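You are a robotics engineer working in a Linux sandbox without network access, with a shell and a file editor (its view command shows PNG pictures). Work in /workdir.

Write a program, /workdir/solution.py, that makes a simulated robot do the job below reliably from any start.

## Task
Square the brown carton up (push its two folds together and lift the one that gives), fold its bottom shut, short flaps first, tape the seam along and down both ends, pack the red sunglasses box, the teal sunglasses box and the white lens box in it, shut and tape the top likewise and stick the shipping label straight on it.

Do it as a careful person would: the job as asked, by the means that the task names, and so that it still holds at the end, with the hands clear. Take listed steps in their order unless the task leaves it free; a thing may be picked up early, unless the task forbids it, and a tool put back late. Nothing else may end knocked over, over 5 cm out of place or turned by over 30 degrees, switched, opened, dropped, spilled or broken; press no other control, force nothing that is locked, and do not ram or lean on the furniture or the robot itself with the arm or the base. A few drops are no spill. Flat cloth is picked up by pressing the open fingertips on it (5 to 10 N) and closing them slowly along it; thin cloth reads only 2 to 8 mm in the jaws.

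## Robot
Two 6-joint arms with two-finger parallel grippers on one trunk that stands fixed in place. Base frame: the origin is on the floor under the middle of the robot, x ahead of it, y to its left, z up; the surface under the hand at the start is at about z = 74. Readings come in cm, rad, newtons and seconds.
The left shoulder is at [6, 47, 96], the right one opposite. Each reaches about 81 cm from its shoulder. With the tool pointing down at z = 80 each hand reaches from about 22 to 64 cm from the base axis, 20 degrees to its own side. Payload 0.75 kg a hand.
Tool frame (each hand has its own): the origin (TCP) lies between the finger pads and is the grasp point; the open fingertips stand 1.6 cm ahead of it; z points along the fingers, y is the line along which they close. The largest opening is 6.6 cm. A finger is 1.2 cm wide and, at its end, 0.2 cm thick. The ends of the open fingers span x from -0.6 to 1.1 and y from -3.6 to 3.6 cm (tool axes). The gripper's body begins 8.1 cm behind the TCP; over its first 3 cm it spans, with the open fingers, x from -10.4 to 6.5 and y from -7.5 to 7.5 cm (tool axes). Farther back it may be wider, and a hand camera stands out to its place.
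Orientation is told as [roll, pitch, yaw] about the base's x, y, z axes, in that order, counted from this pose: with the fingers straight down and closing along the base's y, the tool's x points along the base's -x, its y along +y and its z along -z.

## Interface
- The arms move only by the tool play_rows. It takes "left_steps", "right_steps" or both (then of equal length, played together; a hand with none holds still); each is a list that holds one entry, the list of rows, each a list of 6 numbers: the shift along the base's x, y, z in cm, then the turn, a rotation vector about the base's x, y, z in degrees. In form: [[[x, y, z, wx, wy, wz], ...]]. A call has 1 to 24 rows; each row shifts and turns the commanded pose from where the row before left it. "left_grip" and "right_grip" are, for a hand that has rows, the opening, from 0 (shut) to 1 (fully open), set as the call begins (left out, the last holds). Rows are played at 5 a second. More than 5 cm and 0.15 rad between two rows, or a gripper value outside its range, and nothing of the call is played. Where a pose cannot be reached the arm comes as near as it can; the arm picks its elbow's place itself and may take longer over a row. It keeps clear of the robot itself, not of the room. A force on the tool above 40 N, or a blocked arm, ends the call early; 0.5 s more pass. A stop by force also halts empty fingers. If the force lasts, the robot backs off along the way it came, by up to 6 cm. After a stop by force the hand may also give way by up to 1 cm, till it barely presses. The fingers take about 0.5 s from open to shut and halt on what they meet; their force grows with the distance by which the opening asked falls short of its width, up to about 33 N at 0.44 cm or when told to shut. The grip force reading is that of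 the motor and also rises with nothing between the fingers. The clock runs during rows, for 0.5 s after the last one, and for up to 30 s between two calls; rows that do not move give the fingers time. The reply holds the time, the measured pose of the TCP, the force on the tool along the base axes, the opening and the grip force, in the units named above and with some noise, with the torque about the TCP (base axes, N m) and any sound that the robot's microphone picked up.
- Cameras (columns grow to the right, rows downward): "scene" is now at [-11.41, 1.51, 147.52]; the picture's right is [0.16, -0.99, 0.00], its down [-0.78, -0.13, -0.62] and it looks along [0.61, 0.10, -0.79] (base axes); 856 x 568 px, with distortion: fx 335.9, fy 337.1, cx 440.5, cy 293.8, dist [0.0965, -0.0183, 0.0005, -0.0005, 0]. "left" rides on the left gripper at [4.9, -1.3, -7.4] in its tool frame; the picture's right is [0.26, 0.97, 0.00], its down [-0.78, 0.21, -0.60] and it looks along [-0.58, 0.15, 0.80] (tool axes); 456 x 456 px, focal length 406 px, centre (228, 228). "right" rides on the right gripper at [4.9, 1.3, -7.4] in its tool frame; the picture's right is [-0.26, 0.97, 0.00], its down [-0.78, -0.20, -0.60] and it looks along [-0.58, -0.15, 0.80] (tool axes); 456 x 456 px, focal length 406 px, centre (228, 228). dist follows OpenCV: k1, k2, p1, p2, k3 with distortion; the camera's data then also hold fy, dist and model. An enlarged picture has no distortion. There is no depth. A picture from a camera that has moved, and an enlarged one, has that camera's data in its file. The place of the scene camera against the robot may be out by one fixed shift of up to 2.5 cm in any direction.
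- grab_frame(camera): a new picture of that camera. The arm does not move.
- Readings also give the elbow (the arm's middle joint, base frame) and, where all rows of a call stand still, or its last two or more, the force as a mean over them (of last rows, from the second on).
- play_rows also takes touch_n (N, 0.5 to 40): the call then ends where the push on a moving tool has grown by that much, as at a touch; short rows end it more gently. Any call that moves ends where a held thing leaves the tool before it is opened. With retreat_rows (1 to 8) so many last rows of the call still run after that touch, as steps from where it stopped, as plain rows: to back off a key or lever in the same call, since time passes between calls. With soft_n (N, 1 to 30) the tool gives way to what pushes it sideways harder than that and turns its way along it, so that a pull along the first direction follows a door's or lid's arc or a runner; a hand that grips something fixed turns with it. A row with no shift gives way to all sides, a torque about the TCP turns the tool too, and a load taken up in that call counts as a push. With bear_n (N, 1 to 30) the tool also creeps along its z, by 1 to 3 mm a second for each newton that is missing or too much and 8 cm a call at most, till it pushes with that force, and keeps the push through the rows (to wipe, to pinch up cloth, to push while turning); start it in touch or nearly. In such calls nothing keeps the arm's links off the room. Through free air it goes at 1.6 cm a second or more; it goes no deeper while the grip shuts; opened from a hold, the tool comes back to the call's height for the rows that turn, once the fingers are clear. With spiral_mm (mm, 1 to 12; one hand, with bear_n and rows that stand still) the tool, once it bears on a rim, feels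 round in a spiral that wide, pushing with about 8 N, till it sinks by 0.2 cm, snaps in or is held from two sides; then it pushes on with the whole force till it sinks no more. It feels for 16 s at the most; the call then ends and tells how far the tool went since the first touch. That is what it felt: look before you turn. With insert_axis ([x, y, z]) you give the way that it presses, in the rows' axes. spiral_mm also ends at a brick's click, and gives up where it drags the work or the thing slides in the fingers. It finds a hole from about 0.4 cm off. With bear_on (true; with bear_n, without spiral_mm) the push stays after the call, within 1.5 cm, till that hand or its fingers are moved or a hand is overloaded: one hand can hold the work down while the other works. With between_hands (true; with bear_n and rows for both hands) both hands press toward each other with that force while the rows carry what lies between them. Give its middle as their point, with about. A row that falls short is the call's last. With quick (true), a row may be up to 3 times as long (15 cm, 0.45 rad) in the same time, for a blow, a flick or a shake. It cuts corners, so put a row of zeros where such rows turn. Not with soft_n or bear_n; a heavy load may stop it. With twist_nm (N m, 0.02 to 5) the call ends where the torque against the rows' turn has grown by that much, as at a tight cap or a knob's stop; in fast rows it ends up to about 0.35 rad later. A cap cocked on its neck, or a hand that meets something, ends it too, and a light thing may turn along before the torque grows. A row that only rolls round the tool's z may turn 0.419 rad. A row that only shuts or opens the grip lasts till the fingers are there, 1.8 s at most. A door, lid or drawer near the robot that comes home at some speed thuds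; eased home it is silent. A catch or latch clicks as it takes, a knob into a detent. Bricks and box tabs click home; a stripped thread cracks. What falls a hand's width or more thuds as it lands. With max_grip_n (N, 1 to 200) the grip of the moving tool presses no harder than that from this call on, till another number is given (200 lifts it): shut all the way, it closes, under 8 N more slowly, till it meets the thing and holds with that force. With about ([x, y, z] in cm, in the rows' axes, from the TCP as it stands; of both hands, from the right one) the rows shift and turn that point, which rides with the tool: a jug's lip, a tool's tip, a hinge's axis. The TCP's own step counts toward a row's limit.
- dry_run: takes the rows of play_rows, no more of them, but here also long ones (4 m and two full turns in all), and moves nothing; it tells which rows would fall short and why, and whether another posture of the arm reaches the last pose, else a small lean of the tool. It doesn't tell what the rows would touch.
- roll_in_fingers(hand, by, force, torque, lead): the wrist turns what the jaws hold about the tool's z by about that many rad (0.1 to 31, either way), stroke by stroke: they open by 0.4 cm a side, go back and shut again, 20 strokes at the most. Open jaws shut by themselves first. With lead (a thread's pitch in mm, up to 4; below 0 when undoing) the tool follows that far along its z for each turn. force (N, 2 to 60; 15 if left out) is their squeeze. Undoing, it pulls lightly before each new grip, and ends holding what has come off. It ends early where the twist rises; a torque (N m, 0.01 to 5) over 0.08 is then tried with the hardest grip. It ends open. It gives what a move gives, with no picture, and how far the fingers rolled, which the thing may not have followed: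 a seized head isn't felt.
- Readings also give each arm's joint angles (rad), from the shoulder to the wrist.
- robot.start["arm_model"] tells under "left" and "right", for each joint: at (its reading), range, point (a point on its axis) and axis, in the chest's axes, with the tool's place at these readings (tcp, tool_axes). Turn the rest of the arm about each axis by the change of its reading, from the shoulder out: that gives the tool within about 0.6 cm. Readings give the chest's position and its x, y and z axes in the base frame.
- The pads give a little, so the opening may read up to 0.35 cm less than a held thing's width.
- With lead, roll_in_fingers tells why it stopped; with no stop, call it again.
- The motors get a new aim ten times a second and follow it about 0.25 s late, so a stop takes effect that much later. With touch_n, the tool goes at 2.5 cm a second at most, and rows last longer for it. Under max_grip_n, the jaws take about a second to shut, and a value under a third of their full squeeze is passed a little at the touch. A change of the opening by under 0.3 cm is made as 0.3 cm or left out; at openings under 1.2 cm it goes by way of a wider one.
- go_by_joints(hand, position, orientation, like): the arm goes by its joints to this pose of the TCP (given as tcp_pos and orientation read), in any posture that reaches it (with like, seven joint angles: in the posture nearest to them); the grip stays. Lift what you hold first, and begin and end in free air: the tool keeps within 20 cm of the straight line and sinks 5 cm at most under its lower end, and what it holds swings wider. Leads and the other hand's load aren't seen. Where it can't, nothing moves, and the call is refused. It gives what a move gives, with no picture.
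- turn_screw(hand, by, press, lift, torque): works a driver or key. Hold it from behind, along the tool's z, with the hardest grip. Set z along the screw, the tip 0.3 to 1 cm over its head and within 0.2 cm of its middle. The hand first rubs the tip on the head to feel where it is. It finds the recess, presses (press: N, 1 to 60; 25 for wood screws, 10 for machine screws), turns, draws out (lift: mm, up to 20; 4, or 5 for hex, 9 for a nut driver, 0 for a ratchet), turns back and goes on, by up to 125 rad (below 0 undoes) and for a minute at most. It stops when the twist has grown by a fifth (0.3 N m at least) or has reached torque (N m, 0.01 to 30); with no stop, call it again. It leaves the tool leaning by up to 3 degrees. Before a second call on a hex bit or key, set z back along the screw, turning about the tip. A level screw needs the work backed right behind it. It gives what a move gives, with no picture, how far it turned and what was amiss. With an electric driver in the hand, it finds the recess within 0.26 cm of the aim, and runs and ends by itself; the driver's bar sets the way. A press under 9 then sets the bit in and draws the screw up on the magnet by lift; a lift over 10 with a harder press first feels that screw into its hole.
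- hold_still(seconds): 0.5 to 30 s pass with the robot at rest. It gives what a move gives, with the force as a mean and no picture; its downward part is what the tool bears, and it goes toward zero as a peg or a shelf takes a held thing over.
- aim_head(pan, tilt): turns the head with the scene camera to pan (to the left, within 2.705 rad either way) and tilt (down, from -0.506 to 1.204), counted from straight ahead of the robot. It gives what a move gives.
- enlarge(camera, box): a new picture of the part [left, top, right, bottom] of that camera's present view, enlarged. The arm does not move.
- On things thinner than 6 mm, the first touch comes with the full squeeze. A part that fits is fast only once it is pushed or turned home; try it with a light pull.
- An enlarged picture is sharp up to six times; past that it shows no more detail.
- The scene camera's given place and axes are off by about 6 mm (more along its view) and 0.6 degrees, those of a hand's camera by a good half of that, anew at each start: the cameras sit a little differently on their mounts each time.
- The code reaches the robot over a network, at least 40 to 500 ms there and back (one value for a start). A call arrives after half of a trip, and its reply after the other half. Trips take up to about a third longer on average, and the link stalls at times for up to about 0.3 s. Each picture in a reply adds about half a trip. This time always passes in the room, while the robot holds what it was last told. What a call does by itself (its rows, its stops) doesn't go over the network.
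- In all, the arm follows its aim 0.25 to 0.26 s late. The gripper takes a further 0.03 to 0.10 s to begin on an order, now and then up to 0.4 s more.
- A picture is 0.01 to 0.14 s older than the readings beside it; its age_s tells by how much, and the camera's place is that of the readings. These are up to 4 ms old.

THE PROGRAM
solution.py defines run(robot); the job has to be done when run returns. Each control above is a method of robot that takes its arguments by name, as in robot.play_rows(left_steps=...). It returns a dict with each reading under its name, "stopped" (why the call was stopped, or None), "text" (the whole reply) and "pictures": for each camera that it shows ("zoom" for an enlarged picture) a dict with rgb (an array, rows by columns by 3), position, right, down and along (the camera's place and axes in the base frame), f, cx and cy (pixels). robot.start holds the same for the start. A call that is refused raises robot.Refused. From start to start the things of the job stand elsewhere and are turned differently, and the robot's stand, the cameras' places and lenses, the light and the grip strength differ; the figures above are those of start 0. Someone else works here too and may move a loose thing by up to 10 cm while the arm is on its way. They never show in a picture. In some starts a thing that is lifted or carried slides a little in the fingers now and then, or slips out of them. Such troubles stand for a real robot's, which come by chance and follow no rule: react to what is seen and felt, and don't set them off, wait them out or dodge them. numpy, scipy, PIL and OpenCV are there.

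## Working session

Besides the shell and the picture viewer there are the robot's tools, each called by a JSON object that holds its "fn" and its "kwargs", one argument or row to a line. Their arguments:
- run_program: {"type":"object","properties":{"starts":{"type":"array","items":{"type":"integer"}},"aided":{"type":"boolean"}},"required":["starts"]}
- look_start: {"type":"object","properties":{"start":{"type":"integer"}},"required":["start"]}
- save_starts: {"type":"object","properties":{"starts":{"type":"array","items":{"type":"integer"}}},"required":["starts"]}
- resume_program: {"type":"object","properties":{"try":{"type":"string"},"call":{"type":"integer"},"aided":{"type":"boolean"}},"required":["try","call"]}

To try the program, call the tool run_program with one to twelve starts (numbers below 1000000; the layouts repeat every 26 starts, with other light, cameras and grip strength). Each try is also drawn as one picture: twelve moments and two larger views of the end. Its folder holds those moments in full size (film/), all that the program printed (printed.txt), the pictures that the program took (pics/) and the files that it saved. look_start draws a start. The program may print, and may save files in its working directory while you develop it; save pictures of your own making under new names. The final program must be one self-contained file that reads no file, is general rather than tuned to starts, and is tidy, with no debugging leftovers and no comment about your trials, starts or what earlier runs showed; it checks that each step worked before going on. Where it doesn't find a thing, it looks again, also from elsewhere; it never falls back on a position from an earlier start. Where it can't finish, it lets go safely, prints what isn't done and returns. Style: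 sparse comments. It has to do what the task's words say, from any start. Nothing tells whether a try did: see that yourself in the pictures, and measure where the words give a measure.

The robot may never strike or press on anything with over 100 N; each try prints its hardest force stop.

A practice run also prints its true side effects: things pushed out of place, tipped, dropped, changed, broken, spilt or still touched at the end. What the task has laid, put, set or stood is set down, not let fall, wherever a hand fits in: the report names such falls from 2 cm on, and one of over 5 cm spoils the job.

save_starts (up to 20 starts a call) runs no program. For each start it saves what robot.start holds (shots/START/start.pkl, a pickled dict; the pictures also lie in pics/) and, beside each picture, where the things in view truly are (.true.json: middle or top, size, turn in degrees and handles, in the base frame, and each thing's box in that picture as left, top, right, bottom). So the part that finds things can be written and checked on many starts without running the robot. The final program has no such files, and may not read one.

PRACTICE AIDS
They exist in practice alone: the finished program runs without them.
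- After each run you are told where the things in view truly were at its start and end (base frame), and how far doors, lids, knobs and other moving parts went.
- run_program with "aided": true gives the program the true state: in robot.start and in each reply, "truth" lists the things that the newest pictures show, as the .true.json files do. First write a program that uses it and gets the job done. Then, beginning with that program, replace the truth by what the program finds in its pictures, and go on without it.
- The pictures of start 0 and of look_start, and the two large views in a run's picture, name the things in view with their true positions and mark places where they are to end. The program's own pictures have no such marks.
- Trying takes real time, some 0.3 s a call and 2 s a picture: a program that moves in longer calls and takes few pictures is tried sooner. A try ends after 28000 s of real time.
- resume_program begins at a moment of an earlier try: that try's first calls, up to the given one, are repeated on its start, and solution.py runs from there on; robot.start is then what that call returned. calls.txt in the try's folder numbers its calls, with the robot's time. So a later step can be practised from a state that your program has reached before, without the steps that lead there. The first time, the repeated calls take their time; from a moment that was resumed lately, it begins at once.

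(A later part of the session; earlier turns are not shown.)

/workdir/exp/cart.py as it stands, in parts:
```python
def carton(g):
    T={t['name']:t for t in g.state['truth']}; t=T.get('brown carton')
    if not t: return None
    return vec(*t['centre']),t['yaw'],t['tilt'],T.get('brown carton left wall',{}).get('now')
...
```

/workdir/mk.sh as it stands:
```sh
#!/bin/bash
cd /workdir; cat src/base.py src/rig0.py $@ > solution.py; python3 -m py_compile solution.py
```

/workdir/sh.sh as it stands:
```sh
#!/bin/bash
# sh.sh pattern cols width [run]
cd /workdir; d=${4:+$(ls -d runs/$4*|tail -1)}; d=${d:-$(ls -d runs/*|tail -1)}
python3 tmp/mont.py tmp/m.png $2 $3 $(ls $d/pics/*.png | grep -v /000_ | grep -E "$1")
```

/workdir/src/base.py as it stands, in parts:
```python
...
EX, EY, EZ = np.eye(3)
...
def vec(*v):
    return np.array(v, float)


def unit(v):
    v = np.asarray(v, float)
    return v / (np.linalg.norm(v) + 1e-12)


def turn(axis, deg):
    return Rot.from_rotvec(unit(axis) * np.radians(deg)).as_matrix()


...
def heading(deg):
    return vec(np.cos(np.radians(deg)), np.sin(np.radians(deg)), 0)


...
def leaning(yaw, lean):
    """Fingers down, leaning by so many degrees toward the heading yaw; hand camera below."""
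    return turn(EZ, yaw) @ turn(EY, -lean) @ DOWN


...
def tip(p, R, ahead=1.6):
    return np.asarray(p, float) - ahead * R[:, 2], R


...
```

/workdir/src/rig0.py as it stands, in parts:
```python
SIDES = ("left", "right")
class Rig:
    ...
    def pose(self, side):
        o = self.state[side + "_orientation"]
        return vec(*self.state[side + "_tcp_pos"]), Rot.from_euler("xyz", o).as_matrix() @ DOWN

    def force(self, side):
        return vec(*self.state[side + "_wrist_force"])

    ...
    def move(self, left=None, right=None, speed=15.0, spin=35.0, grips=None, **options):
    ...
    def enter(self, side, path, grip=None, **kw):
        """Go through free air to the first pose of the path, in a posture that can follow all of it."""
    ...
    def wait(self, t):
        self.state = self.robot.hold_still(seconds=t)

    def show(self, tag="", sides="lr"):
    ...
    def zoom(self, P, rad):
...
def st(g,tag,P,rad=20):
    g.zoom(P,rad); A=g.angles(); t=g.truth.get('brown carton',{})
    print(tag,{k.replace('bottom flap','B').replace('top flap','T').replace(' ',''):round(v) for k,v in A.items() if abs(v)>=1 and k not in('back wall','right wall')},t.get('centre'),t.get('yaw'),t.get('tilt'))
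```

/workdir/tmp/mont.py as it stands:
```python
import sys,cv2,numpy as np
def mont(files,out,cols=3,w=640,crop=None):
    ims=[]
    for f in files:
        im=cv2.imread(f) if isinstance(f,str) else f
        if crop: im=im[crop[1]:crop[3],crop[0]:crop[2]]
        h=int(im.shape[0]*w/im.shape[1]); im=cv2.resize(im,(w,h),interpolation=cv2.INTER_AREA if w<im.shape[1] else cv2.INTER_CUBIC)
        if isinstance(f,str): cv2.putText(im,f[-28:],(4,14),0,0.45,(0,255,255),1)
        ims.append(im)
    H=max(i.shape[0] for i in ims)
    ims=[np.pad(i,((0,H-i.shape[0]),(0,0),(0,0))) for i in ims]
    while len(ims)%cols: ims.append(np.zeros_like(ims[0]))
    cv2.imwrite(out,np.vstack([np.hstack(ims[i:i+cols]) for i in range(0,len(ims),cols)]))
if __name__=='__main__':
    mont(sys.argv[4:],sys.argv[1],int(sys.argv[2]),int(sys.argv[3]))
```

View /workdir/tmp/m.png

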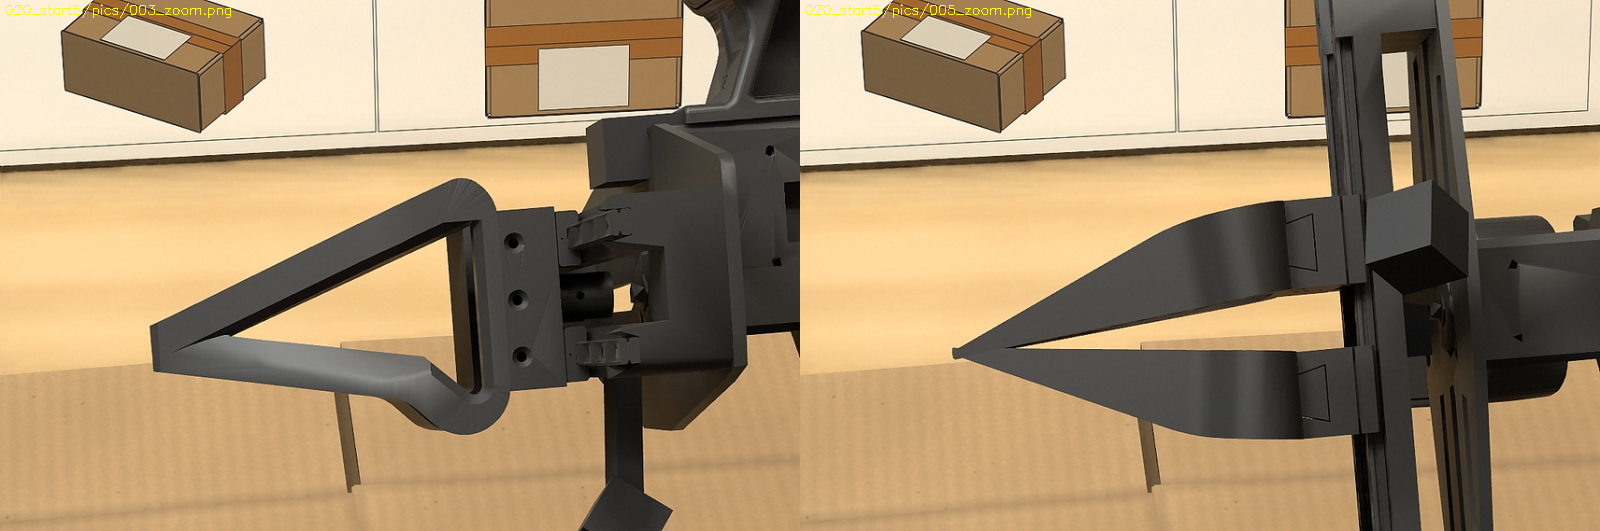

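```bash
cd /workdir
cat >> exp/cart.py <<'EOF'
def land(g,s,depth=1.2):
    """press down until the tool stops following"""
    for k in range(6):
        g.move(**{s:(g.aim[s][0]-1.0*EZ,None)},speed=3)
        if g.pose(s)[0][2]-g.aim[s][0][2]>1.0+depth*.6: break
    z=g.pose(s)[0][2]; return z
EOF
cat > exp/e15.py <<'EOF'
def run(robot):
    g=Rig(robot)
    g.zoom(vec(50,-12,74),25)
    C,yaw,_,_=carton(g); C[2]=74; a=heading(yaw); C=C-2.5*heading(yaw+90)
    Lf=C-12.2*a; Rf=C+29*a
    RL=leaning(yaw,20)@turn(EZ,180)
    g.enter('right',[tip(Rf+1.8*a+14*EZ,leaning(yaw+180,20))],0); g.enter('left',[tip(Lf-1.0*a+14*EZ,RL)],0)
    g.move(left=tip(Lf-1.0*a+1*EZ,RL),speed=10); zl=land(g,'left'); g.show('L','l')
    g.move(left=(g.aim['left'][0]+2*a,None)); g.show('L','l')
    for roll,lean in ((0,20),(0,8),(0,32)):
        RR=leaning(yaw+180,lean)@turn(EZ,roll)
        g.move(right=tip(Rf+2*a+2*EZ,RR),speed=10); z0=land(g,'right'); g.show('R','r')
        for h in (-.5,.6,1.1,1.5):
            P=tip(Rf+1.3*a,RR)[0]; P[2]=z0-1
            g.move(right=(P,RR),speed=4); P[2]=z0+h; g.move(right=(P,RR),speed=2)
            g.move(right=(P-4.6*a,RR),speed=3)
            out=[carton(g)[3]]; F=[g.force(s)@a for s in SIDES]; dz=[g.pose(s)[0][2]-k for s,k in zip(SIDES,(zl,z0))]; up=0
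            for k in range(4):
                if out[0]>3.5 or F[1]<8: break
                g.move(right=(g.aim['right'][0]+EZ,None),speed=3); c=carton(g); out+=[c[2:]]; up+=1
                if c[3]>3.5 or c[2]>1: break
            print(roll,lean,h,'F',np.round(F),'dz',np.round(dz,2),out)
            g.move(right=(g.aim['right'][0]-up*EZ,None),speed=3)
            g.move(right=(P,RR),speed=3)
EOF
./mk.sh exp/cart.py exp/e15.py
```

```text
(no output)
```

{"fn": "run_program", "kwargs": {
  "starts": [5],
  "aided": true
}}

```text
start 5: the program ran to its end; ended at 172 s after 105 calls; force stops 1, the hardest at 46 N; side effects: parcel is still touched; parcel left is still touched; picture: runs/021_start5/film.png
truly, at the start (base frame, cm): brown carton middle [49.9, -6.0, 74.2], turned -90.0 degrees; red sunglasses box middle [38.6, 12.4, 76.1], turned -156.0 degrees; brown carton inside top [45.4, -6.0, 82.8], turned -90.0 degrees; teal sunglasses box middle [40.8, 28.2, 76.1], turned 39.0 degrees; white lens box middle [66.0, 11.1, 76.0], turned -141.0 degrees; shipping label middle [65.9, 24.0, 81.5], turned -90.0 degrees; brown carton left bottom flap middle [40.9, -2.5, 74.9], turned to 0.0 degrees (shut 90.0, open 0.0); brown carton front bottom flap middle [40.5, -6.0, 74.2], turned to 0.0 degrees (shut 90.0, open 0.0); brown carton left wall middle [49.9, -2.5, 74.9], turned to 2.0 degrees (shut 90.0, open 0.0); brown carton back bottom flap middle [40.5, -23.0, 75.2], turned to 0.0 degrees (shut 90.0, open 0.0); brown carton right bottom flap middle [40.9, -26.5, 74.5], turned to -0.0 degrees (shut 90.0, open 0.0); label feeder middle [68.5, 24.0, 77.7], turned -90.0 degrees; brown carton back wall middle [49.9, -23.0, 75.2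], turned to 178.0 degrees (shut 90.0, open 0.0); brown carton left top flap middle [58.9, -2.5, 74.9], turned to 0.0 degrees (shut 90.0, open 0.0); brown carton front top flap middle [59.3, -6.0, 74.2], turned to 0.0 degrees (shut 90.0, open 0.0); brown carton back top flap middle [59.3, -23.0, 75.2], turned to 0.0 degrees (shut 90.0, open 0.0)
truly, at the end (base frame, cm): brown carton middle [50.4, -4.9, 74.2], turned -90.0 degrees; red sunglasses box middle [38.6, 12.4, 76.1], turned -156.0 degrees; brown carton inside top [45.9, -4.9, 82.9], turned -90.0 degrees; teal sunglasses box middle [40.8, 28.2, 76.1], turned 39.0 degrees; white lens box middle [66.0, 11.1, 76.0], turned -140.0 degrees; shipping label middle [65.9, 24.0, 81.5], turned -90.0 degrees; brown carton left wall middle [50.4, -1.4, 74.9], turned to 2.0 degrees (shut 90.0, open 0.0); brown carton left bottom flap middle [41.4, -1.3, 74.9], turned to 0.1 degrees (shut 90.0, open 0.0); red tape gun middle [52.3, -47.1, 76.9], turned 10.0 degrees; brown carton right wall middle [50.2, -25.4, 74.5], turned to 2.0 degrees (shut 90.0, open 0.0); brown carton right bottom flap middle [41.2, -25.3, 74.5], turned to 0.1 degrees (shut 90.0, open 0.0); brown carton front bottom flap middle [41.0, -4.8, 74.2], turned to 0.3 degrees (shut 90.0, open 0.0); brown carton left top flap middle [59.4, -1.5, 74.9], turned to 0.1 degrees (shut 90.0, open 0.0); brown carton back wall middle [50.3, -21.9, 75.1], turned to 178.0 degrees (shut 90.0, open 0.0); brown carton back bottom flap middle [40.9, -21.8, 75.1], turned to 0.3 degrees (shut 90.0, open 0.0); brown carton front top flap middle [59.8, -5.0, 74.2], turned to 0.0 degrees (shut 90.0, open 0.0)
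truly, parts that move: brown carton left bottom flap turns from 90 (shut) to 0 (open) degrees: 0 at the start, 0 to 0.1 on the way, 0.1 at the end; brown carton front bottom flap turns from 90 (shut) to 0 (open) degrees: 0 at the start, 0 to 0.3 on the way, 0.3 at the end; brown carton left wall turns from 90 (shut) to 0 (open) degrees: 2 at the start, 2 to 5.6 on the way, 2 at the end; brown carton back bottom flap turns from 90 (shut) to 0 (open) degrees: 0 at the start, 0 to 0.3 on the way, 0.3 at the end; brown carton right bottom flap turns from 90 (shut) to 0 (open) degrees: -0 at the start, -0 to 0.2 on the way, 0.1 at the end; brown carton back wall turns from 90 (shut) to 0 (open) degrees: 178 at the start, 174.4 to 178 on the way, 178 at the end; brown carton left top flap turns from 90 (shut) to 0 (open) degrees: 0 at the start, 0 to 0.1 on the way, 0.1 at the end; brown carton front top flap turns from 90 (shut) to 0 (open) degrees: 0 at the start, 0 to 0 on the way, 0 at the end
L t=14 | l p[47.4  8.  75.3] e[0.   0.3  1.77] r[1.5 0.  0.1] F[-13.5  15.8  23.1] g0.00 q[ 19.  48. 116.]
L t=15 | l p[47.5  7.8 75.3] e[0. 0. 0.] r[0. 0. 0.] F[ 1.7 -3.1  1.1] g0.00 q[ 19.  49. 117.] stopped in row 1 (left hand): the force on the tool passed its limit at 46 N (the readings are from after the stop); the commanded pose is now the measured one
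R t=22 | r p[ 47.4 -37.4  76.1] e[0.02 0.19 2.58] r[1.4 0.8 0.3] F[-11.2  -4.9  27. ] g0.00 q[  31.   45. -110.]
0 20 -0.5 F [-7. 13.] dz [0.02 0.14] [2.0, (0, 2.0), (1, 2.0), (2, 2.0)]
0 20 0.6 F [-8. 13.] dz [0.03 0.49] [2.0, (0, 2.0), (0, 5.6)]
0 20 1.1 F [-5.  8.] dz [0.04 1.19] [2.0, (0, 2.0), (0, 2.0), (0, 2.0), (0, 2.0)]
0 20 1.5 F [-1.  0.] dz [0.04 1.56] [2.0]
R t=77 | r p[ 47.2 -37.3  75.8] e[-0.24 -0.09  2.2 ] r[ 0.6  1.1 -0.2] F[-13.1  -4.5  23.7] g0.00 q[ 13.  43. -90.]
0 8 -0.5 F [-9. 16.] dz [0.02 0.39] [2.0, (0, 2.0), (0, 2.0), (2, 2.0)]
0 8 0.6 F [-8. 15.] dz [0.04 1.02] [2.0, (1, 2.0), (1, 2.0), (3, 2.0)]
0 8 1.1 F [-1.  1.] dz [0.06 1.77] [2.0]
0 8 1.5 F [0. 2.] dz [0.05 2.12] [2.0]
R t=126 | r p[ 47.2 -37.8  76.3] e[-0.17  0.08  1.95] r[0.8 0.8 0.4] F[-10.4  -4.7  17.7] g0.00 q[  44.   51. -125.]
0 32 -0.5 F [-8. 12.] dz [0.   0.01] [2.0, (1, 2.0), (2, 2.0)]
0 32 0.6 F [-7. 12.] dz [0.02 0.35] [2.0, (0, 3.7)]
0 32 1.1 F [-6. 11.] dz [0.04 1.06] [2.0, (0, 2.0), (0, 2.0), (0, 2.0), (0, 2.0)]
0 32 1.5 F [-1.  1.] dz [0.02 1.34] [2.0]
```

```bash
cd /workdir
cat > exp/cart.py <<'EOF'
def carton(g):
    T={t['name']:t for t in g.state['truth']}; t=T.get('brown carton')
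    if not t: return None
    return vec(*t['centre']),t['yaw'],t['tilt'],T.get('brown carton left wall',{}).get('now')
def diag(t): return np.sqrt(24**2+17**2+2*24*17*np.cos(np.radians(t)))
def touch(g,s,d,n=7,speed=2):
    u=unit(d); end=g.aim[s][0]+d; last=None
    for k in range(5):
        if not g.move(**{s:(end,None)},speed=speed,touch_n=n): return None
        p=g.pose(s)[0]
        if last is not None and (p-last)@u<.2: break
        last=p
    return p
def open_up(g,off=3.0):
    C,yaw,_,_=carton(g); C[2]=74; a=heading(yaw); C=C-off*heading(yaw+90)
    Lf=C-12.2*a; Rf=C+29*a
    RL=leaning(yaw,20)@turn(EZ,180); RR=leaning(yaw+180,25)
    g.enter('right',[tip(Rf+1.8*a+14*EZ,RR)],0); g.enter('left',[tip(Lf-1.3*a+14*EZ,RL)],0)
    g.move(left=tip(Lf-1.3*a+2*EZ,RL),right=tip(Rf+1.8*a+2.5*EZ,RR),speed=10)
    zl,z0=[touch(g,s,-5*EZ)[2] for s in SIDES]; g.show('set')
    g.move(left=(g.aim['left'][0]+1.5*a-.3*EZ,None),speed=3)
    H=C+12*a+.4*EZ
    def arc(t): return tip(H+np.interp(t,[10,45],[15.3,16.6])*(np.cos(np.radians(t))*a+np.sin(np.radians(t))*EZ)+(z0-75.6)*EZ,leaning(yaw+180,np.interp(t,[15,50],[25,45])))
    h=.55
    for k in range(5):
        P=tip(Rf+1.5*a,RR)[0]; P[2]=z0-.8
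        g.move(right=(P,RR),speed=4); P[2]=z0+h; g.move(right=(P,RR),speed=2)
        g.move(right=(P-4*a,RR),speed=3); dz=g.pose('right')[0][2]-z0; g.show('push')
        if .15<dz<.8:
            g.move(right=(P-4*a+4*EZ,RR),speed=3); print(dz,carton(g))
            if carton(g)[3]>5: break
            g.move(right=(P-4*a,RR),speed=3)
        else: h+=.42-dz; print('dz',dz)
        g.move(right=(P,RR),speed=3)
    g.move(right=[arc(t) for t in (20,30,45,60)],left=[(g.aim['left'][0],None)]*3+[(g.aim['left'][0],leaning(yaw,30)@turn(EZ,180))],speed=5); g.show('60'); print(carton(g))
    return yaw
def tips(g): return [g.pose(s)[0]+1.6*g.pose(s)[1][:,2] for s in SIDES]
def pair(mid,yaw,t,psi,leanL,leanR):
    a=heading(yaw); u=np.cos(np.radians(psi))*a+np.sin(np.radians(psi))*EZ; d=diag(t)/2
    return tip(mid-d*u,leaning(yaw,leanL)@turn(EZ,180)),tip(mid+d*u,leaning(yaw+180,leanR))
EOF
cat > exp/e13.py <<'EOF'
def run(robot):
    g=Rig(robot); g.zoom(carton(g)[0],30)
    yaw=open_up(g); a=heading(yaw)
    L,R=tips(g); M=(L+R)/2; print(L,R,np.linalg.norm(L-R)); st(g,'60',M,25)
    if carton(g)[3]<30: return
    def go(tag,*ws):
        P=[pair(*w) for w in ws]
        g.move(left=[p[0] for p in P],right=[p[1] for p in P],speed=6,spin=20); g.show(tag); st(g,tag,ws[-1][0],25)
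    go('level',(M+3*EZ,yaw,70,17,40,50),(vec(43,M[1]-2,88),yaw,70,0,55,60))
    M3=vec(42,-12,96)
    go('up',(M3,-90,72,0,65,65))
    go('150',(M3,-90,100,0,65,65),(M3,-90,150,0,65,65))
    g.wait(15)
    go('down',(M3,-90,115,0,65,65),(vec(42,-12,90.3),-90,115,0,65,65))
    go('back',(vec(42,-12,90.3),-90,90,0,65,65),(vec(42,-12,90.3),-90,20,0,65,65))
EOF
./mk.sh exp/cart.py exp/e13.py
```

```text
(no output)
```

{"fn": "run_program", "kwargs": {
  "starts": [5],
  "aided": true
}}

```text
start 5: the program ran to its end; ended at 77 s after 38 calls; force stops 0; side effects: parcel left is still touched; picture: runs/022_start5/film.png
truly, at the start (base frame, cm): brown carton middle [49.9, -6.0, 74.2], turned -90.0 degrees; red sunglasses box middle [38.6, 12.4, 76.1], turned -156.0 degrees; brown carton inside top [45.4, -6.0, 82.8], turned -90.0 degrees; teal sunglasses box middle [40.8, 28.2, 76.1], turned 39.0 degrees; white lens box middle [66.0, 11.1, 76.0], turned -141.0 degrees; shipping label middle [65.9, 24.0, 81.5], turned -90.0 degrees; brown carton left bottom flap middle [40.9, -2.5, 74.9], turned to 0.0 degrees (shut 90.0, open 0.0); brown carton front bottom flap middle [40.5, -6.0, 74.2], turned to 0.0 degrees (shut 90.0, open 0.0); brown carton left wall middle [49.9, -2.5, 74.9], turned to 2.0 degrees (shut 90.0, open 0.0); brown carton back bottom flap middle [40.5, -23.0, 75.2], turned to 0.0 degrees (shut 90.0, open 0.0); brown carton right bottom flap middle [40.9, -26.5, 74.5], turned to -0.0 degrees (shut 90.0, open 0.0); label feeder middle [68.5, 24.0, 77.7], turned -90.0 degrees; brown carton back wall middle [49.9, -23.0, 75.2], turned to 178.0 degrees (shut 90.0, open 0.0); brown carton left top flap middle [58.9,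 -2.5, 74.9], turned to 0.0 degrees (shut 90.0, open 0.0); brown carton front top flap middle [59.3, -6.0, 74.2], turned to 0.0 degrees (shut 90.0, open 0.0); brown carton back top flap middle [59.3, -23.0, 75.2], turned to 0.0 degrees (shut 90.0, open 0.0)
truly, at the end (base frame, cm): brown carton middle [50.2, -5.9, 74.2], turned -91.0 degrees; red sunglasses box middle [38.6, 12.4, 76.1], turned -156.0 degrees; brown carton inside top [45.7, -5.9, 82.8], turned -91.0 degrees; teal sunglasses box middle [40.8, 28.2, 76.1], turned 39.0 degrees; white lens box middle [66.0, 11.1, 76.0], turned -141.0 degrees; shipping label middle [65.9, 24.0, 81.5], turned -90.0 degrees; brown carton left wall middle [50.2, -2.4, 74.9], turned to 2.0 degrees (shut 90.0, open 0.0); brown carton left bottom flap middle [41.2, -2.3, 74.8], turned to 0.0 degrees (shut 90.0, open 0.0); brown carton back wall middle [50.0, -22.9, 75.2], turned to 178.0 degrees (shut 90.0, open 0.0); brown carton front bottom flap middle [40.8, -5.8, 74.2], turned to 0.0 degrees (shut 90.0, open 0.0); brown carton right bottom flap middle [41.0, -26.3, 74.5], turned to -0.1 degrees (shut 90.0, open 0.0); brown carton left top flap middle [59.2, -2.5, 74.8], turned to 0.0 degrees (shut 90.0, open 0.0); brown carton back bottom flap middle [40.7, -22.8, 75.1], turned to 0.4 degrees (shut 90.0, open 0.0); brown carton front top flap middle [59.6, -6.0, 74.2], turned to 0.1 degrees (shut 90.0, open 0.0); brown carton back top flap middle [59.4, -23.0, 75.1], turned to 0.4 degrees (shut 90.0, open 0.0); red tape gun middle [52.3, -47.1, 76.9], turned 10.0 degrees
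truly, parts that move: brown carton left bottom flap turns from 90 (shut) to 0 (open) degrees: 0 at the start, 0 to 0 on the way, 0 at the end; brown carton front bottom flap turns from 90 (shut) to 0 (open) degrees: 0 at the start, 0 to 0 on the way, 0 at the end; brown carton left wall turns from 90 (shut) to 0 (open) degrees: 2 at the start, 2 to 2.1 on the way, 2 at the end; brown carton back bottom flap turns from 90 (shut) to 0 (open) degrees: 0 at the start, 0 to 0.4 on the way, 0.4 at the end; brown carton right bottom flap turns from 90 (shut) to 0 (open) degrees: -0 at the start, -0.1 to -0 on the way, -0.1 at the end; brown carton back wall turns from 90 (shut) to 0 (open) degrees: 178 at the start, 178 to 178 on the way, 178 at the end; brown carton left top flap turns from 90 (shut) to 0 (open) degrees: 0 at the start, 0 to 0 on the way, 0 at the end; brown carton front top flap turns from 90 (shut) to 0 (open) degrees: 0 at the start, 0 to 0.1 on the way, 0.1 at the end
set t=19 | l p[46.8  8.3 75.3] e[ 0.01 -0.01  0.02] r[0. 0. 0.] F[-0.5  1.3 -0.1] g0.00 q[ 20.  47. 116.] | r p[ 46.9 -37.5  76.2] e[0. 0. 0.] r[0. 0. 0.] F[-0.7 -0.4  3.6] g0.00 q[  37.   47. -116.] stopped in row 4 (right hand): the force on the tool changed by as much as was asked; the commanded pose now lies on the row's line, as far along as the tool got
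push t=25 | l p[47.5  7.3 75.6] e[0.66 0.46 0.65] r[-0.1 -0.4  0.5] F[-3.3  9.9  9.9] g0.00 q[ 19.  49. 118.] | r p[ 46.6 -35.1  76.2] e[-0.32 -1.96 -0.57] r[-1.1  1.2 -0.9] F[ -1.2 -14.1   0.8] g0.00 q[  36.   44. -110.]
dz -0.020000000000010232
push t=33 | l p[47.5  7.3 75.7] e[0.74 0.46 0.7 ] r[-0.1 -0.5  0.5] F[-2.7 10.4  9.6] g0.00 q[ 19.  49. 118.] | r p[ 46.3 -35.1  76.2] e[-0.56 -1.88 -0.93] r[-1.2  1.9 -1. ] F[ -2.8 -13.5  -1.9] g0.00 q[  35.   45. -110.]
dz 0.05999999999998806
push t=41 | l p[47.5  7.1 75.8] e[0.74 0.31 0.76] r[-0.2 -0.5  0.5] F[-2.4  8.5  8.8] g0.00 q[ 19.  49. 118.] | r p[ 46.4 -35.   76.7] e[-0.45 -1.87 -0.87] r[-1.1  1.7 -1. ] F[ -1.8 -12.1  -0.4] g0.00 q[  35.   45. -109.]
0.47999999999998977 (array([50.3, -5.2, 75.2]), -91.0, 5, 2.0)
push t=53 | l p[47.5  7.1 75.8] e[0.74 0.3  0.78] r[-0.2 -0.5  0.4] F[-2.3  7.6  9.3] g0.00 q[ 19.  49. 118.] | r p[ 46.5 -35.   76.7] e[-0.43 -1.81 -0.85] r[-1.1  1.7 -1. ] F[ -2.7 -11.9  -0.4] g0.00 q[  35.   45. -109.]
0.5 (array([50.1, -5.2, 75.2]), -92.0, 5, 2.1)
push t=65 | l p[47.5  7.1 75.8] e[0.73 0.27 0.81] r[-0.3 -0.5  0.3] F[-2.2  7.7  9.1] g0.00 q[ 19.  49. 118.] | r p[ 46.4 -35.   76.6] e[-0.46 -1.78 -0.88] r[-1.1  1.7 -1.1] F[ -0.4 -13.    1.1] g0.00 q[  35.   45. -109.]
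0.46999999999999886 (array([50.1, -5.2, 75.2]), -92.0, 5, 2.0)
60 t=76 | l p[47.2  6.7 75.5] e[ 0.4  -0.11  0.52] r[-0.1 -0.2  0.1] F[2.5 1.7 7.5] g0.00 q[ 38.  41. 100.] | r p[ 46.6 -27.8  89.1] e[-0.28 -0.35 -1.37] r[-0.8  1.8 -0.2] F[ 0.9 -0.1 -2.2] g0.00 q[  52.   61. -111.]
(array([50.2, -5.9, 74.2]), -91.0, 0, 2.0)
[47.21  5.91 74.13] [ 46.59 -26.66  87.97] 35.39933642003569
60 {'leftwall': 2} [50.2, -5.9, 74.2] -91.0 0
```

```bash
cd /workdir; ./sh.sh zoom 4 450
```

```text
(no output)
```

View /workdir/tmp/m.png

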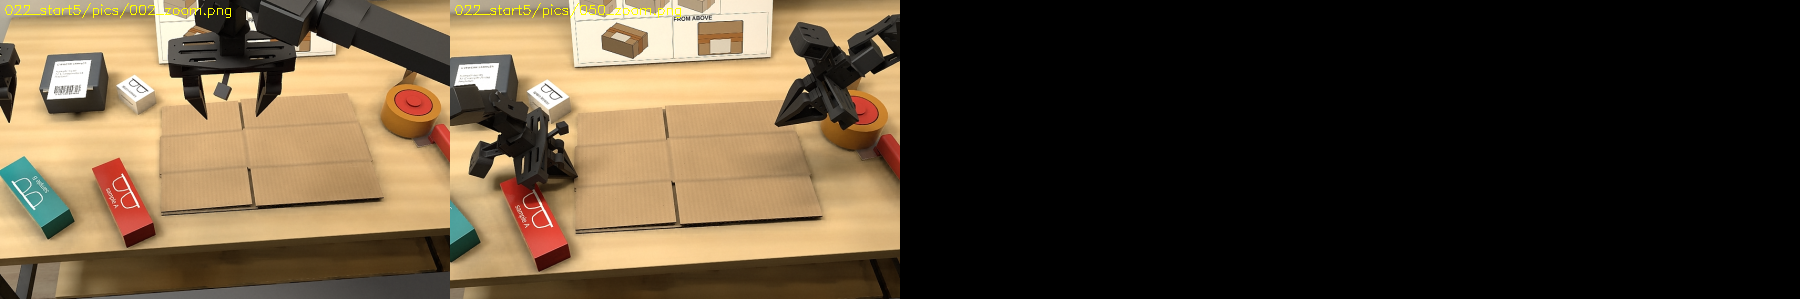

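```bash
cd /workdir; python3 - <<'EOF'
s=open('exp/cart.py').read()
s=s.replace("    g.move(left=(g.aim['left'][0]+1.5*a-.3*EZ,None),speed=3)\n","")
s=s.replace("h=.55","h=.9").replace("P-4*a","P-5.5*a").replace("[15.3,16.6]","[14.3,15.8]").replace("Lf-1.3*a","Lf-1.0*a")
s=s.replace("RR=leaning(yaw+180,25)","RR=leaning(yaw+180,22)").replace("[25,45]","[22,45]")
s=s.replace("        else: h+=.42-dz; print('dz',dz)\n        g.move(right=(P,RR),speed=3)\n","        else: h+=.42-dz; print('dz',dz)\n        g.move(right=(P,RR),speed=3)\n    else: raise SystemExit\n")
open('exp/cart.py','w').write(s)
EOF
./mk.sh exp/cart.py exp/e13.py
```

```text
(no output)
```

{"fn": "run_program", "kwargs": {
  "starts": [5],
  "aided": true
}}

```text
start 5: the program ran to its end; ended at 76 s after 32 calls; force stops 0; side effects: none; picture: runs/023_start5/film.png
truly, at the start (base frame, cm): brown carton middle [49.9, -6.0, 74.2], turned -90.0 degrees; red sunglasses box middle [38.6, 12.4, 76.1], turned -156.0 degrees; brown carton inside top [45.4, -6.0, 82.8], turned -90.0 degrees; teal sunglasses box middle [40.8, 28.2, 76.1], turned 39.0 degrees; white lens box middle [66.0, 11.1, 76.0], turned -141.0 degrees; shipping label middle [65.9, 24.0, 81.5], turned -90.0 degrees; brown carton left bottom flap middle [40.9, -2.5, 74.9], turned to 0.0 degrees (shut 90.0, open 0.0); brown carton front bottom flap middle [40.5, -6.0, 74.2], turned to 0.0 degrees (shut 90.0, open 0.0); brown carton left wall middle [49.9, -2.5, 74.9], turned to 2.0 degrees (shut 90.0, open 0.0); brown carton back bottom flap middle [40.5, -23.0, 75.2], turned to 0.0 degrees (shut 90.0, open 0.0); brown carton right bottom flap middle [40.9, -26.5, 74.5], turned to -0.0 degrees (shut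 90.0, open 0.0); label feeder middle [68.5, 24.0, 77.7], turned -90.0 degrees; brown carton back wall middle [49.9, -23.0, 75.2], turned to 178.0 degrees (shut 90.0, open 0.0); brown carton left top flap middle [58.9, -2.5, 74.9], turned to 0.0 degrees (shut 90.0, open 0.0); brown carton front top flap middle [59.3, -6.0, 74.2], turned to 0.0 degrees (shut 90.0, open 0.0); brown carton back top flap middle [59.3, -23.0, 75.2], turned to 0.0 degrees (shut 90.0, open 0.0)
truly, at the end (base frame, cm): brown carton middle [49.2, -4.3, 76.1], turned -104.0 degrees; red sunglasses box middle [38.4, 12.6, 76.1], turned -156.0 degrees; teal sunglasses box middle [40.8, 28.2, 76.1], turned 39.0 degrees; white lens box middle [66.3, 11.4, 76.0], turned -138.0 degrees; shipping label middle [65.9, 24.0, 81.5], turned -90.0 degrees; brown carton left bottom flap middle [42.3, 4.1, 84.9], turned to 0.1 degrees (shut 90.0, open 0.0); brown carton left wall middle [51.0, 1.9, 84.7], turned to 57.6 degrees (shut 90.0, open 0.0); brown carton right wall middle [45.0, -21.4, 80.8], turned to 57.6 degrees (shut 90.0, open 0.0); brown carton right bottom flap middle [36.3, -19.1, 81.1], turned to 0.5 degrees (shut 90.0, open 0.0); brown carton right top flap middle [53.7, -23.5, 80.5], turned to 0.4 degrees (shut 90.0, open 0.0); brown carton back wall middle [46.8, -15.2, 89.3], turned to 122.4 degrees (shut 90.0, open 0.0); brown carton front bottom flap middle [40.1, -2.0, 76.5], turned to 1.3 degrees (shut 90.0, open 0.0); brown carton left top flap middle [59.7, -0.3, 84.4], turned to 0.0 degrees (shut 90.0, open 0.0); brown carton back bottom flap middle [37.7, -12.9, 89.6], turned to 0.1 degrees (shut 90.0, open 0.0); brown carton back top flap middle [55.9, -17.5, 89.1], turned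 to 0.1 degrees (shut 90.0, open 0.0); red tape gun middle [52.3, -47.1, 76.9], turned 10.0 degrees
truly, parts that move: brown carton left bottom flap turns from 90 (shut) to 0 (open) degrees: 0 at the start, -0.2 to 0.1 on the way, 0.1 at the end; brown carton front bottom flap turns from 90 (shut) to 0 (open) degrees: 0 at the start, 0 to 1.3 on the way, 1.3 at the end; brown carton left wall turns from 90 (shut) to 0 (open) degrees: 2 at the start, 2 to 135 on the way, 57.6 at the end; brown carton back bottom flap turns from 90 (shut) to 0 (open) degrees: 0 at the start, 0 to 0.1 on the way, 0.1 at the end; brown carton right bottom flap turns from 90 (shut) to 0 (open) degrees: -0 at the start, -0.4 to 0.5 on the way, 0.5 at the end; brown carton back wall turns from 90 (shut) to 0 (open) degrees: 178 at the start, 45 to 178 on the way, 122.4 at the end; brown carton left top flap turns from 90 (shut) to 0 (open) degrees: 0 at the start, 0 to 0 on the way, 0 at the end; brown carton front top flap turns from 90 (shut) to 0 (open) degrees: 0 at the start, 0 to 0.1 on the way, 0.1 at the end
. 0.] r[0. 0. 0.] F[0.3 0.  5.9] g0.00 q[  33.   45. -112.] stopped in row 4 (right hand): the force on the tool changed by as much as was asked; the commanded pose now lies on the row's line, as far along as the tool got
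push t=25 | l p[47.4  9.  75.3] e[0.66 0.9  0.  ] r[ 0.6 -0.1  0.4] F[-2.   9.4  6.2] g0.00 q[ 19.  48. 117.] | r p[ 46.4 -33.7  76.4] e[-0.52 -2.06 -0.67] r[-1.4  1.5 -0.8] F[ -3.  -13.3  -0.1] g0.00 q[  31.   43. -103.]
0.23000000000000398 (array([50.7, -4. , 75.2]), -92.0, 5, 2.0)
push t=38 | l p[47.4  9.1 75.3] e[0.74 0.99 0.  ] r[ 0.6 -0.2  0.6] F[-1.1  9.2  6.5] g0.00 q[ 19.  48. 117.] | r p[ 46.7 -33.6  76.6] e[-0.2  -1.97 -0.47] r[-1.3  1.2 -1. ] F[ -3.2 -14.7   0.3] g0.00 q[  31.   43. -103.]
0.4300000000000068 (array([51.1, -3.8, 74.4]), -90.0, 1, 10.8)
60 t=44 | l p[47.3  8.6 75.6] e[0.62 0.49 0.25] r[0.1 0.4 1.4] F[2.2 6.  9. ] g0.00 q[39. 41. 98.] | r p[ 47.2 -28.2  89.2] e[ 0.25 -1.19 -0.51] r[-0.8  0.7 -1.3] F[-2.6 -8.5  6.7] g0.00 q[  53.   60. -112.]
(array([51.2, -4.6, 74.6]), -90.0, 2, 55.0)
[47.32  7.78 74.16] [ 47.16 -27.1   88.08] 37.56110125947723
60 {'leftwall': 55} [51.2, -4.6, 74.6] -90.0 2
level t=48 | l p[43.5  6.6 87.7] e[ 0.47  0.09 -1.26] r[0.9 1.3 1. ] F[ 2.2 -0.8 -2.2] g0.00 q[75. 45. 70.] | r p[ 43.2 -30.   88.8] e[ 0.19 -0.08 -0.05] r[-0.6  0.5 -0.5] F[ 2.3 -1.5 -0.1] g0.00 q[  68.   68. -133.]
level {'leftwall': 70} [46.7, -5.1, 81.7] -95.0 31
up t=50 | l p[42.5  6.  95.5] e[ 0.53 -0.19 -1.19] r[1.1 0.9 0.6] F[ 2.  -0.7 -0.9] g0.00 q[82. 50. 68.] | r p[ 42.1 -30.2  95.8] e[ 0.07 -0.04 -0.88] r[-0.6  1.5 -0.5] F[ 0.8 -1.7 -3.1] g0.00 q[  69.   76. -126.]
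up {'leftwall': 70} [43.2, -5.1, 87.7] -115.0 50
150 t=53 | l p[44.7 -2.6 97.4] e[2.74 1.68 0.69] r[-0.3 -0.5  3.3] F[ 1.2 20.2  2.7] g0.00 q[79. 42. 81.] | r p[ 42.4 -21.6  96.1] e[ 0.42 -1.83 -0.6 ] r[-1.9  0.6 -1.6] F[ -8.  -21.2  -3.4] g0.00 q[  75.   64. -121.]
150 {'leftwall': 135} [46.9, -10.4, 86.9] -124.0 58
down t=72 | l p[42.4  0.6 91.9] e[ 0.35 -0.3   0.88] r[-0.6 -0.5  0.3] F[ 0.5 -0.2  0.9] g0.00 q[90. 45. 62.] | r p[ 42.2 -24.8  91.8] e[0.24 0.06 0.84] r[-0.2 -0.5 -0.1] F[ 1.9 -1.   1.1] g0.00 q[  77.   67. -133.]
down {'leftwall': 116} [48.4, -9.5, 83.2] -103.0 48
back t=75 | l p[42.3  9.2 90.3] e[ 0.27 -0.5  -0.65] r[0.3 1.3 0.9] F[ 2.7 -1.6 -1.1] g0.00 q[89. 52. 54.] | r p[ 41.9 -33.4  91.4] e[-0.06  0.26  0.44] r[-0.1  0.4 -0.7] F[-3.3  0.8  0.2] g0.00 q[  68.   76. -136.]
back {'leftwall': 58, 'frontB': 1} [49.2, -4.3, 76.2] -104.0 9
```

```bash
cd /workdir; ./sh.sh zoom 4 450
```

```text
(no output)
```

View /workdir/tmp/m.png

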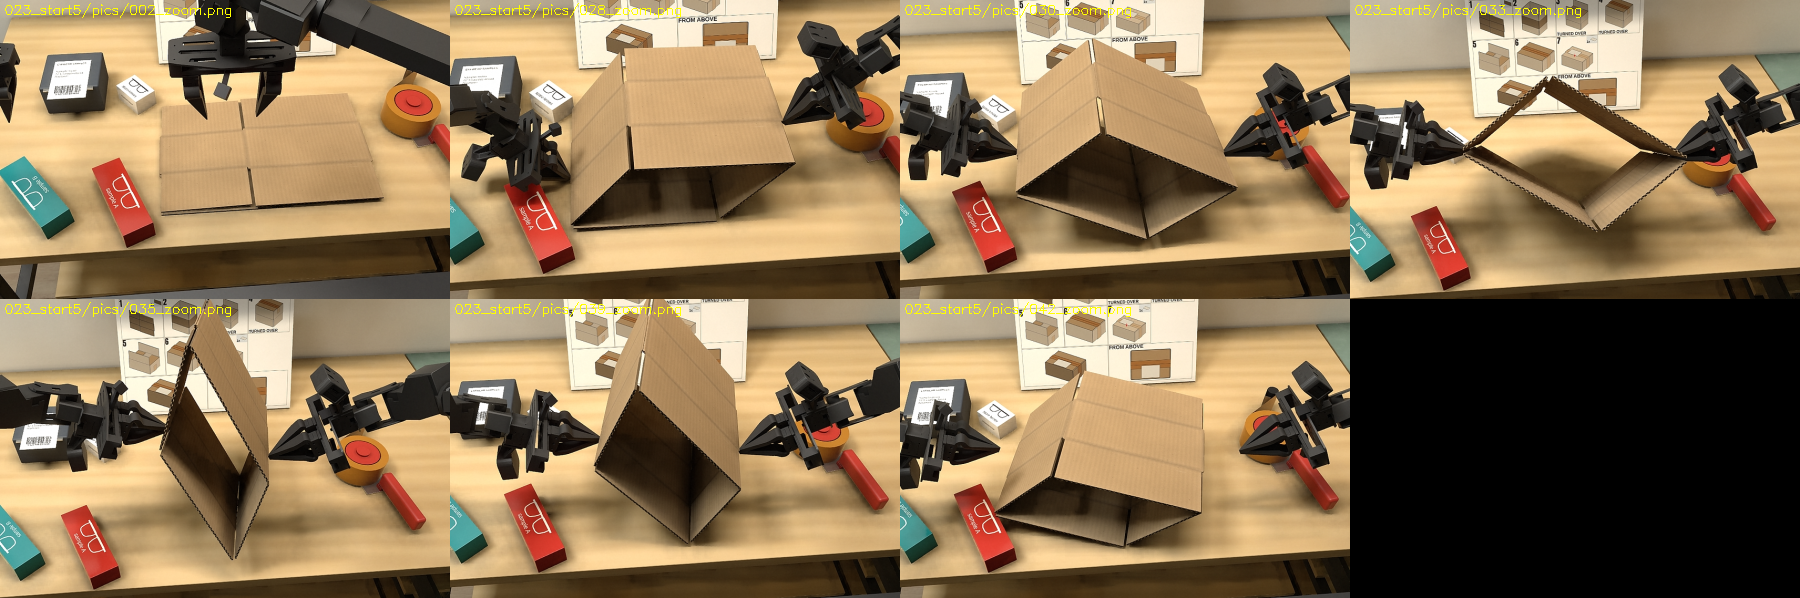

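```bash
cd /workdir
grep -n "" runs/023_start5/calls.txt | tail -12 | cut -c1-60
python3 - <<'EOF'
s=open('exp/cart.py').read()
s=s.replace("def pair(mid,yaw,t,psi,leanL,leanR):","def pair(mid,yaw,t,psi,leanL,leanR,roll=0):").replace("    return tip(mid-d*u,leaning(yaw,leanL)@turn(EZ,180)),tip(mid+d*u,leaning(yaw+180,leanR))","    Q=turn(u,-roll)\n    return tip(mid-d*u,Q@leaning(yaw,leanL)@turn(EZ,180)),tip(mid+d*u,Q@leaning(yaw+180,leanR))")
s+='''
def parts(g): return {t['name'].replace('brown carton ',''):t for t in g.state['truth']}
def frame(g):
    """centre of the tube, long axis a (left->right), short axis b (front->back), n (toward bottom)"""
    T=parts(g); c=lambda k: vec(*T[k]['centre'])
    try:
        C=(c('brown carton')+c('back wall'))/2; n=unit(vec(*T['back wall']['axis']))
        return C,unit(c('right wall')-c('left wall')),unit(c('back wall')-c('brown carton')),n
    except KeyError: return None
'''
open('exp/cart.py','w').write(s)
EOF
cat > exp/e16.py <<'EOF'
def run(robot):
    g=Rig(robot)
    def go(tag,*ws):
        P=[pair(*w) for w in ws]
        g.move(left=[p[0] for p in P],right=[p[1] for p in P],speed=6,spin=20); g.show(tag); st(g,tag,ws[-1][0],25); print(frame(g))
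    print(frame(g))
    M3=vec(42,-12,96)
    go('roll',(M3,-90,80,0,72,72,25),(M3,-90,90,0,75,75,50))
    go('130',(M3,-90,132,0,75,75,50))
    go('down',(M3,-90,110,0,75,75,50),(vec(42,-12,89.8),-90,110,0,75,75,50))
    go('back',(vec(42,-12,90),-90,90,0,75,75,50),(vec(42,-12,90),-90,20,0,75,75,50))
EOF
./mk.sh exp/cart.py exp/e16.py
```

```text
21:21 44.1 s enlarge
22:22 47.6 s play_rows
23:23 47.9 s enlarge
24:24 50.3 s play_rows
25:25 50.6 s enlarge
26:26 53.3 s play_rows
27:27 53.6 s enlarge
28:28 69.6 s hold_still
29:29 72.4 s play_rows
30:30 72.7 s enlarge
31:31 75.3 s play_rows
32:32 75.5 s enlarge
```

{"fn": "resume_program", "kwargs": {
  "try": "023_start5",
  "call": 25,
  "aided": true
}}

```text
start 5: the program ran to its end; ended at 64 s after 9 calls; force stops 0; side effects: parcel front bottom is still touched; parcel left bottom is still touched; picture: runs/024_start5/film.png
truly, at the start (base frame, cm): brown carton middle [49.9, -6.0, 74.2], turned -90.0 degrees; red sunglasses box middle [38.6, 12.4, 76.1], turned -156.0 degrees; brown carton inside top [45.4, -6.0, 82.8], turned -90.0 degrees; teal sunglasses box middle [40.8, 28.2, 76.1], turned 39.0 degrees; white lens box middle [66.0, 11.1, 76.0], turned -141.0 degrees; shipping label middle [65.9, 24.0, 81.5], turned -90.0 degrees; brown carton left bottom flap middle [40.9, -2.5, 74.9], turned to 0.0 degrees (shut 90.0, open 0.0); brown carton front bottom flap middle [40.5, -6.0, 74.2], turned to 0.0 degrees (shut 90.0, open 0.0); brown carton left wall middle [49.9, -2.5, 74.9], turned to 2.0 degrees (shut 90.0, open 0.0); brown carton back bottom flap middle [40.5, -23.0, 75.2], turned to 0.0 degrees (shut 90.0, open 0.0); brown carton right bottom flap middle [40.9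, -26.5, 74.5], turned to -0.0 degrees (shut 90.0, open 0.0); label feeder middle [68.5, 24.0, 77.7], turned -90.0 degrees; brown carton back wall middle [49.9, -23.0, 75.2], turned to 178.0 degrees (shut 90.0, open 0.0); brown carton left top flap middle [58.9, -2.5, 74.9], turned to 0.0 degrees (shut 90.0, open 0.0); brown carton front top flap middle [59.3, -6.0, 74.2], turned to 0.0 degrees (shut 90.0, open 0.0); brown carton back top flap middle [59.3, -23.0, 75.2], turned to 0.0 degrees (shut 90.0, open 0.0)
truly, at the end (base frame, cm): brown carton middle [34.8, -1.3, 89.7], turned -106.0 degrees; red sunglasses box middle [38.4, 12.5, 76.1], turned -156.0 degrees; teal sunglasses box middle [40.8, 28.2, 76.1], turned 39.0 degrees; white lens box middle [66.3, 11.4, 76.0], turned -138.0 degrees; shipping label middle [65.9, 24.0, 81.5], turned -90.0 degrees; brown carton right bottom flap middle [40.2, -21.8, 89.0], turned to 0.3 degrees (shut 90.0, open 0.0); brown carton front bottom flap middle [42.8, -3.3, 94.1], turned to -5.1 degrees (shut 90.0, open 0.0); brown carton right wall middle [32.3, -19.8, 85.1], turned to 44.0 degrees (shut 90.0, open 0.0); brown carton back bottom flap middle [44.7, -17.1, 83.2], turned to -1.6 degrees (shut 90.0, open 0.0); brown carton front top flap middle [26.6, 0.8, 85.6], turned to 0.5 degrees (shut 90.0, open 0.0); brown carton back wall middle [36.5, -14.9, 79.3], turned to 136.0 degrees (shut 90.0, open 0.0); red tape gun middle [52.3, -47.1, 76.9], turned 10.0 degrees; brown carton right top flap middle [24.5, -17.7, 81.3], turned to -0.0 degrees (shut 90.0, open 0.0); brown carton back top flap middle [28.2, -12.8, 75.4], turned to 2.0 degrees (shut 90.0, open 0.0); label feeder middle [68.5, 24.0, 77.7], turned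 -90.0 degrees
truly, parts that move: brown carton left bottom flap turns from 90 (shut) to 0 (open) degrees: 0 at the start, -4.1 to 0 on the way, -4.1 at the end; brown carton front bottom flap turns from 90 (shut) to 0 (open) degrees: 0 at the start, -13 to 0.1 on the way, -5.1 at the end; brown carton left wall turns from 90 (shut) to 0 (open) degrees: 2 at the start, 2 to 125 on the way, 44.1 at the end; brown carton back bottom flap turns from 90 (shut) to 0 (open) degrees: 0 at the start, -2.9 to 0.1 on the way, -1.6 at the end; brown carton right bottom flap turns from 90 (shut) to 0 (open) degrees: -0 at the start, -1.2 to 0.7 on the way, 0.3 at the end; brown carton back wall turns from 90 (shut) to 0 (open) degrees: 178 at the start, 55 to 178 on the way, 136 at the end; brown carton left top flap turns from 90 (shut) to 0 (open) degrees: 0 at the start, -1.8 to 1.2 on the way, 1.1 at the end; brown carton front top flap turns from 90 (shut) to 0 (open) degrees: 0 at the start, 0 to 0.5 on the way, 0.5 at the end
(array([ 46.5, -12. ,  91.8]), array([-0.39, -0.83, -0.39]), array([ 0.38, -0.8 ,  0.47]), array([-0.75,  0.03,  0.66]))
roll t=54 | l p[42.3  4.3 98.1] e[0.01 0.08 1.84] r[-0.3 -2.   2.1] F[-2.8  4.   1.8] g0.00 q[ 94.  67. 106.] | r p[ 42.4 -28.6  97.6] e[ 0.12 -0.37  1.29] r[-0.7 -2.3 -1. ] F[-3.2 -3.2  2.3] g0.00 q[ 74.  91. -84.]
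roll {'rightB': -1, 'leftB': -4, 'leftwall': 83, 'backB': -3, 'frontB': -2, 'backT': 1} [33.5, -5.5, 96.5] -121.0 121
(array([ 38.65, -11.05,  92.25]), array([-0.5 , -0.83,  0.25]), array([ 0.59, -0.64, -0.49]), array([ 0.57, -0.1 ,  0.82]))
130 t=57 | l p[42.5 -1.4 99. ] e[0.16 0.14 2.76] r[-1.5 -2.1  2. ] F[-1.2  4.7  6. ] g0.00 q[ 96.  63. 110.] | r p[ 42.4 -23.   97.8] e[ 0.1  -0.55  1.55] r[ 0.2 -1.3 -1.1] F[-4.  -6.5  5.3] g0.00 q[ 80.  86. -82.]
130 {'leftwall': 125, 'backB': -3, 'frontB': -2, 'leftT': -2, 'backT': 6} [32.0, -9.2, 99.7] -129.0 126
(array([ 38.05, -10.5 ,  93.6 ]), array([-0.58, -0.73,  0.36]), array([ 0.7 , -0.15, -0.7 ]), array([ 0.67, -0.18,  0.72]))
down t=60 | l p[43.8  2.  94. ] e[1.5  0.32 3.97] r[-2.5  0.3  4.4] F[3.7 2.8 6.2] g0.00 q[100.  66. 102.] | r p[ 42.6 -25.8  91.8] e[ 0.31 -0.16  1.73] r[-0.  -2.  -0.8] F[ 0.5 -2.9  0.9] g0.00 q[ 78.  87. -92.]
down {'leftwall': 103, 'backB': -2, 'frontB': -12, 'leftT': 1} [34.7, -6.5, 98.6] -114.0 147
(array([36.95, -9.55, 90.8 ]), array([-0.37, -0.82,  0.45]), array([ 0.19, -0.33, -0.92]), array([ 0.92, -0.26,  0.29]))
back t=63 | l p[42.   9.4 90.6] e[-0.3  -0.35  0.34] r[0.5 1.  1.8] F[ 2.5 -2.4 -0.4] g0.00 q[94. 73. 95.] | r p[ 42.2 -33.5  91.5] e[-0.11  0.25  1.26] r[-0.1 -1.3 -0.7] F[-3.8  0.8  1.5] g0.00 q[ 69.  94. -93.]
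back {'leftB': -4, 'leftwall': 44, 'frontB': -5, 'leftT': 1, 'backB': -2} [34.8, -1.3, 89.7] -106.0 154
(array([35.6 , -8.2 , 84.55]), array([-0.28, -0.96,  0.06]), array([ 0.09, -0.79, -0.61]), array([ 0.87, -0.22,  0.43]))
```

```bash
cd /workdir; ./sh.sh zoom 4 450
```

```text
(no output)
```

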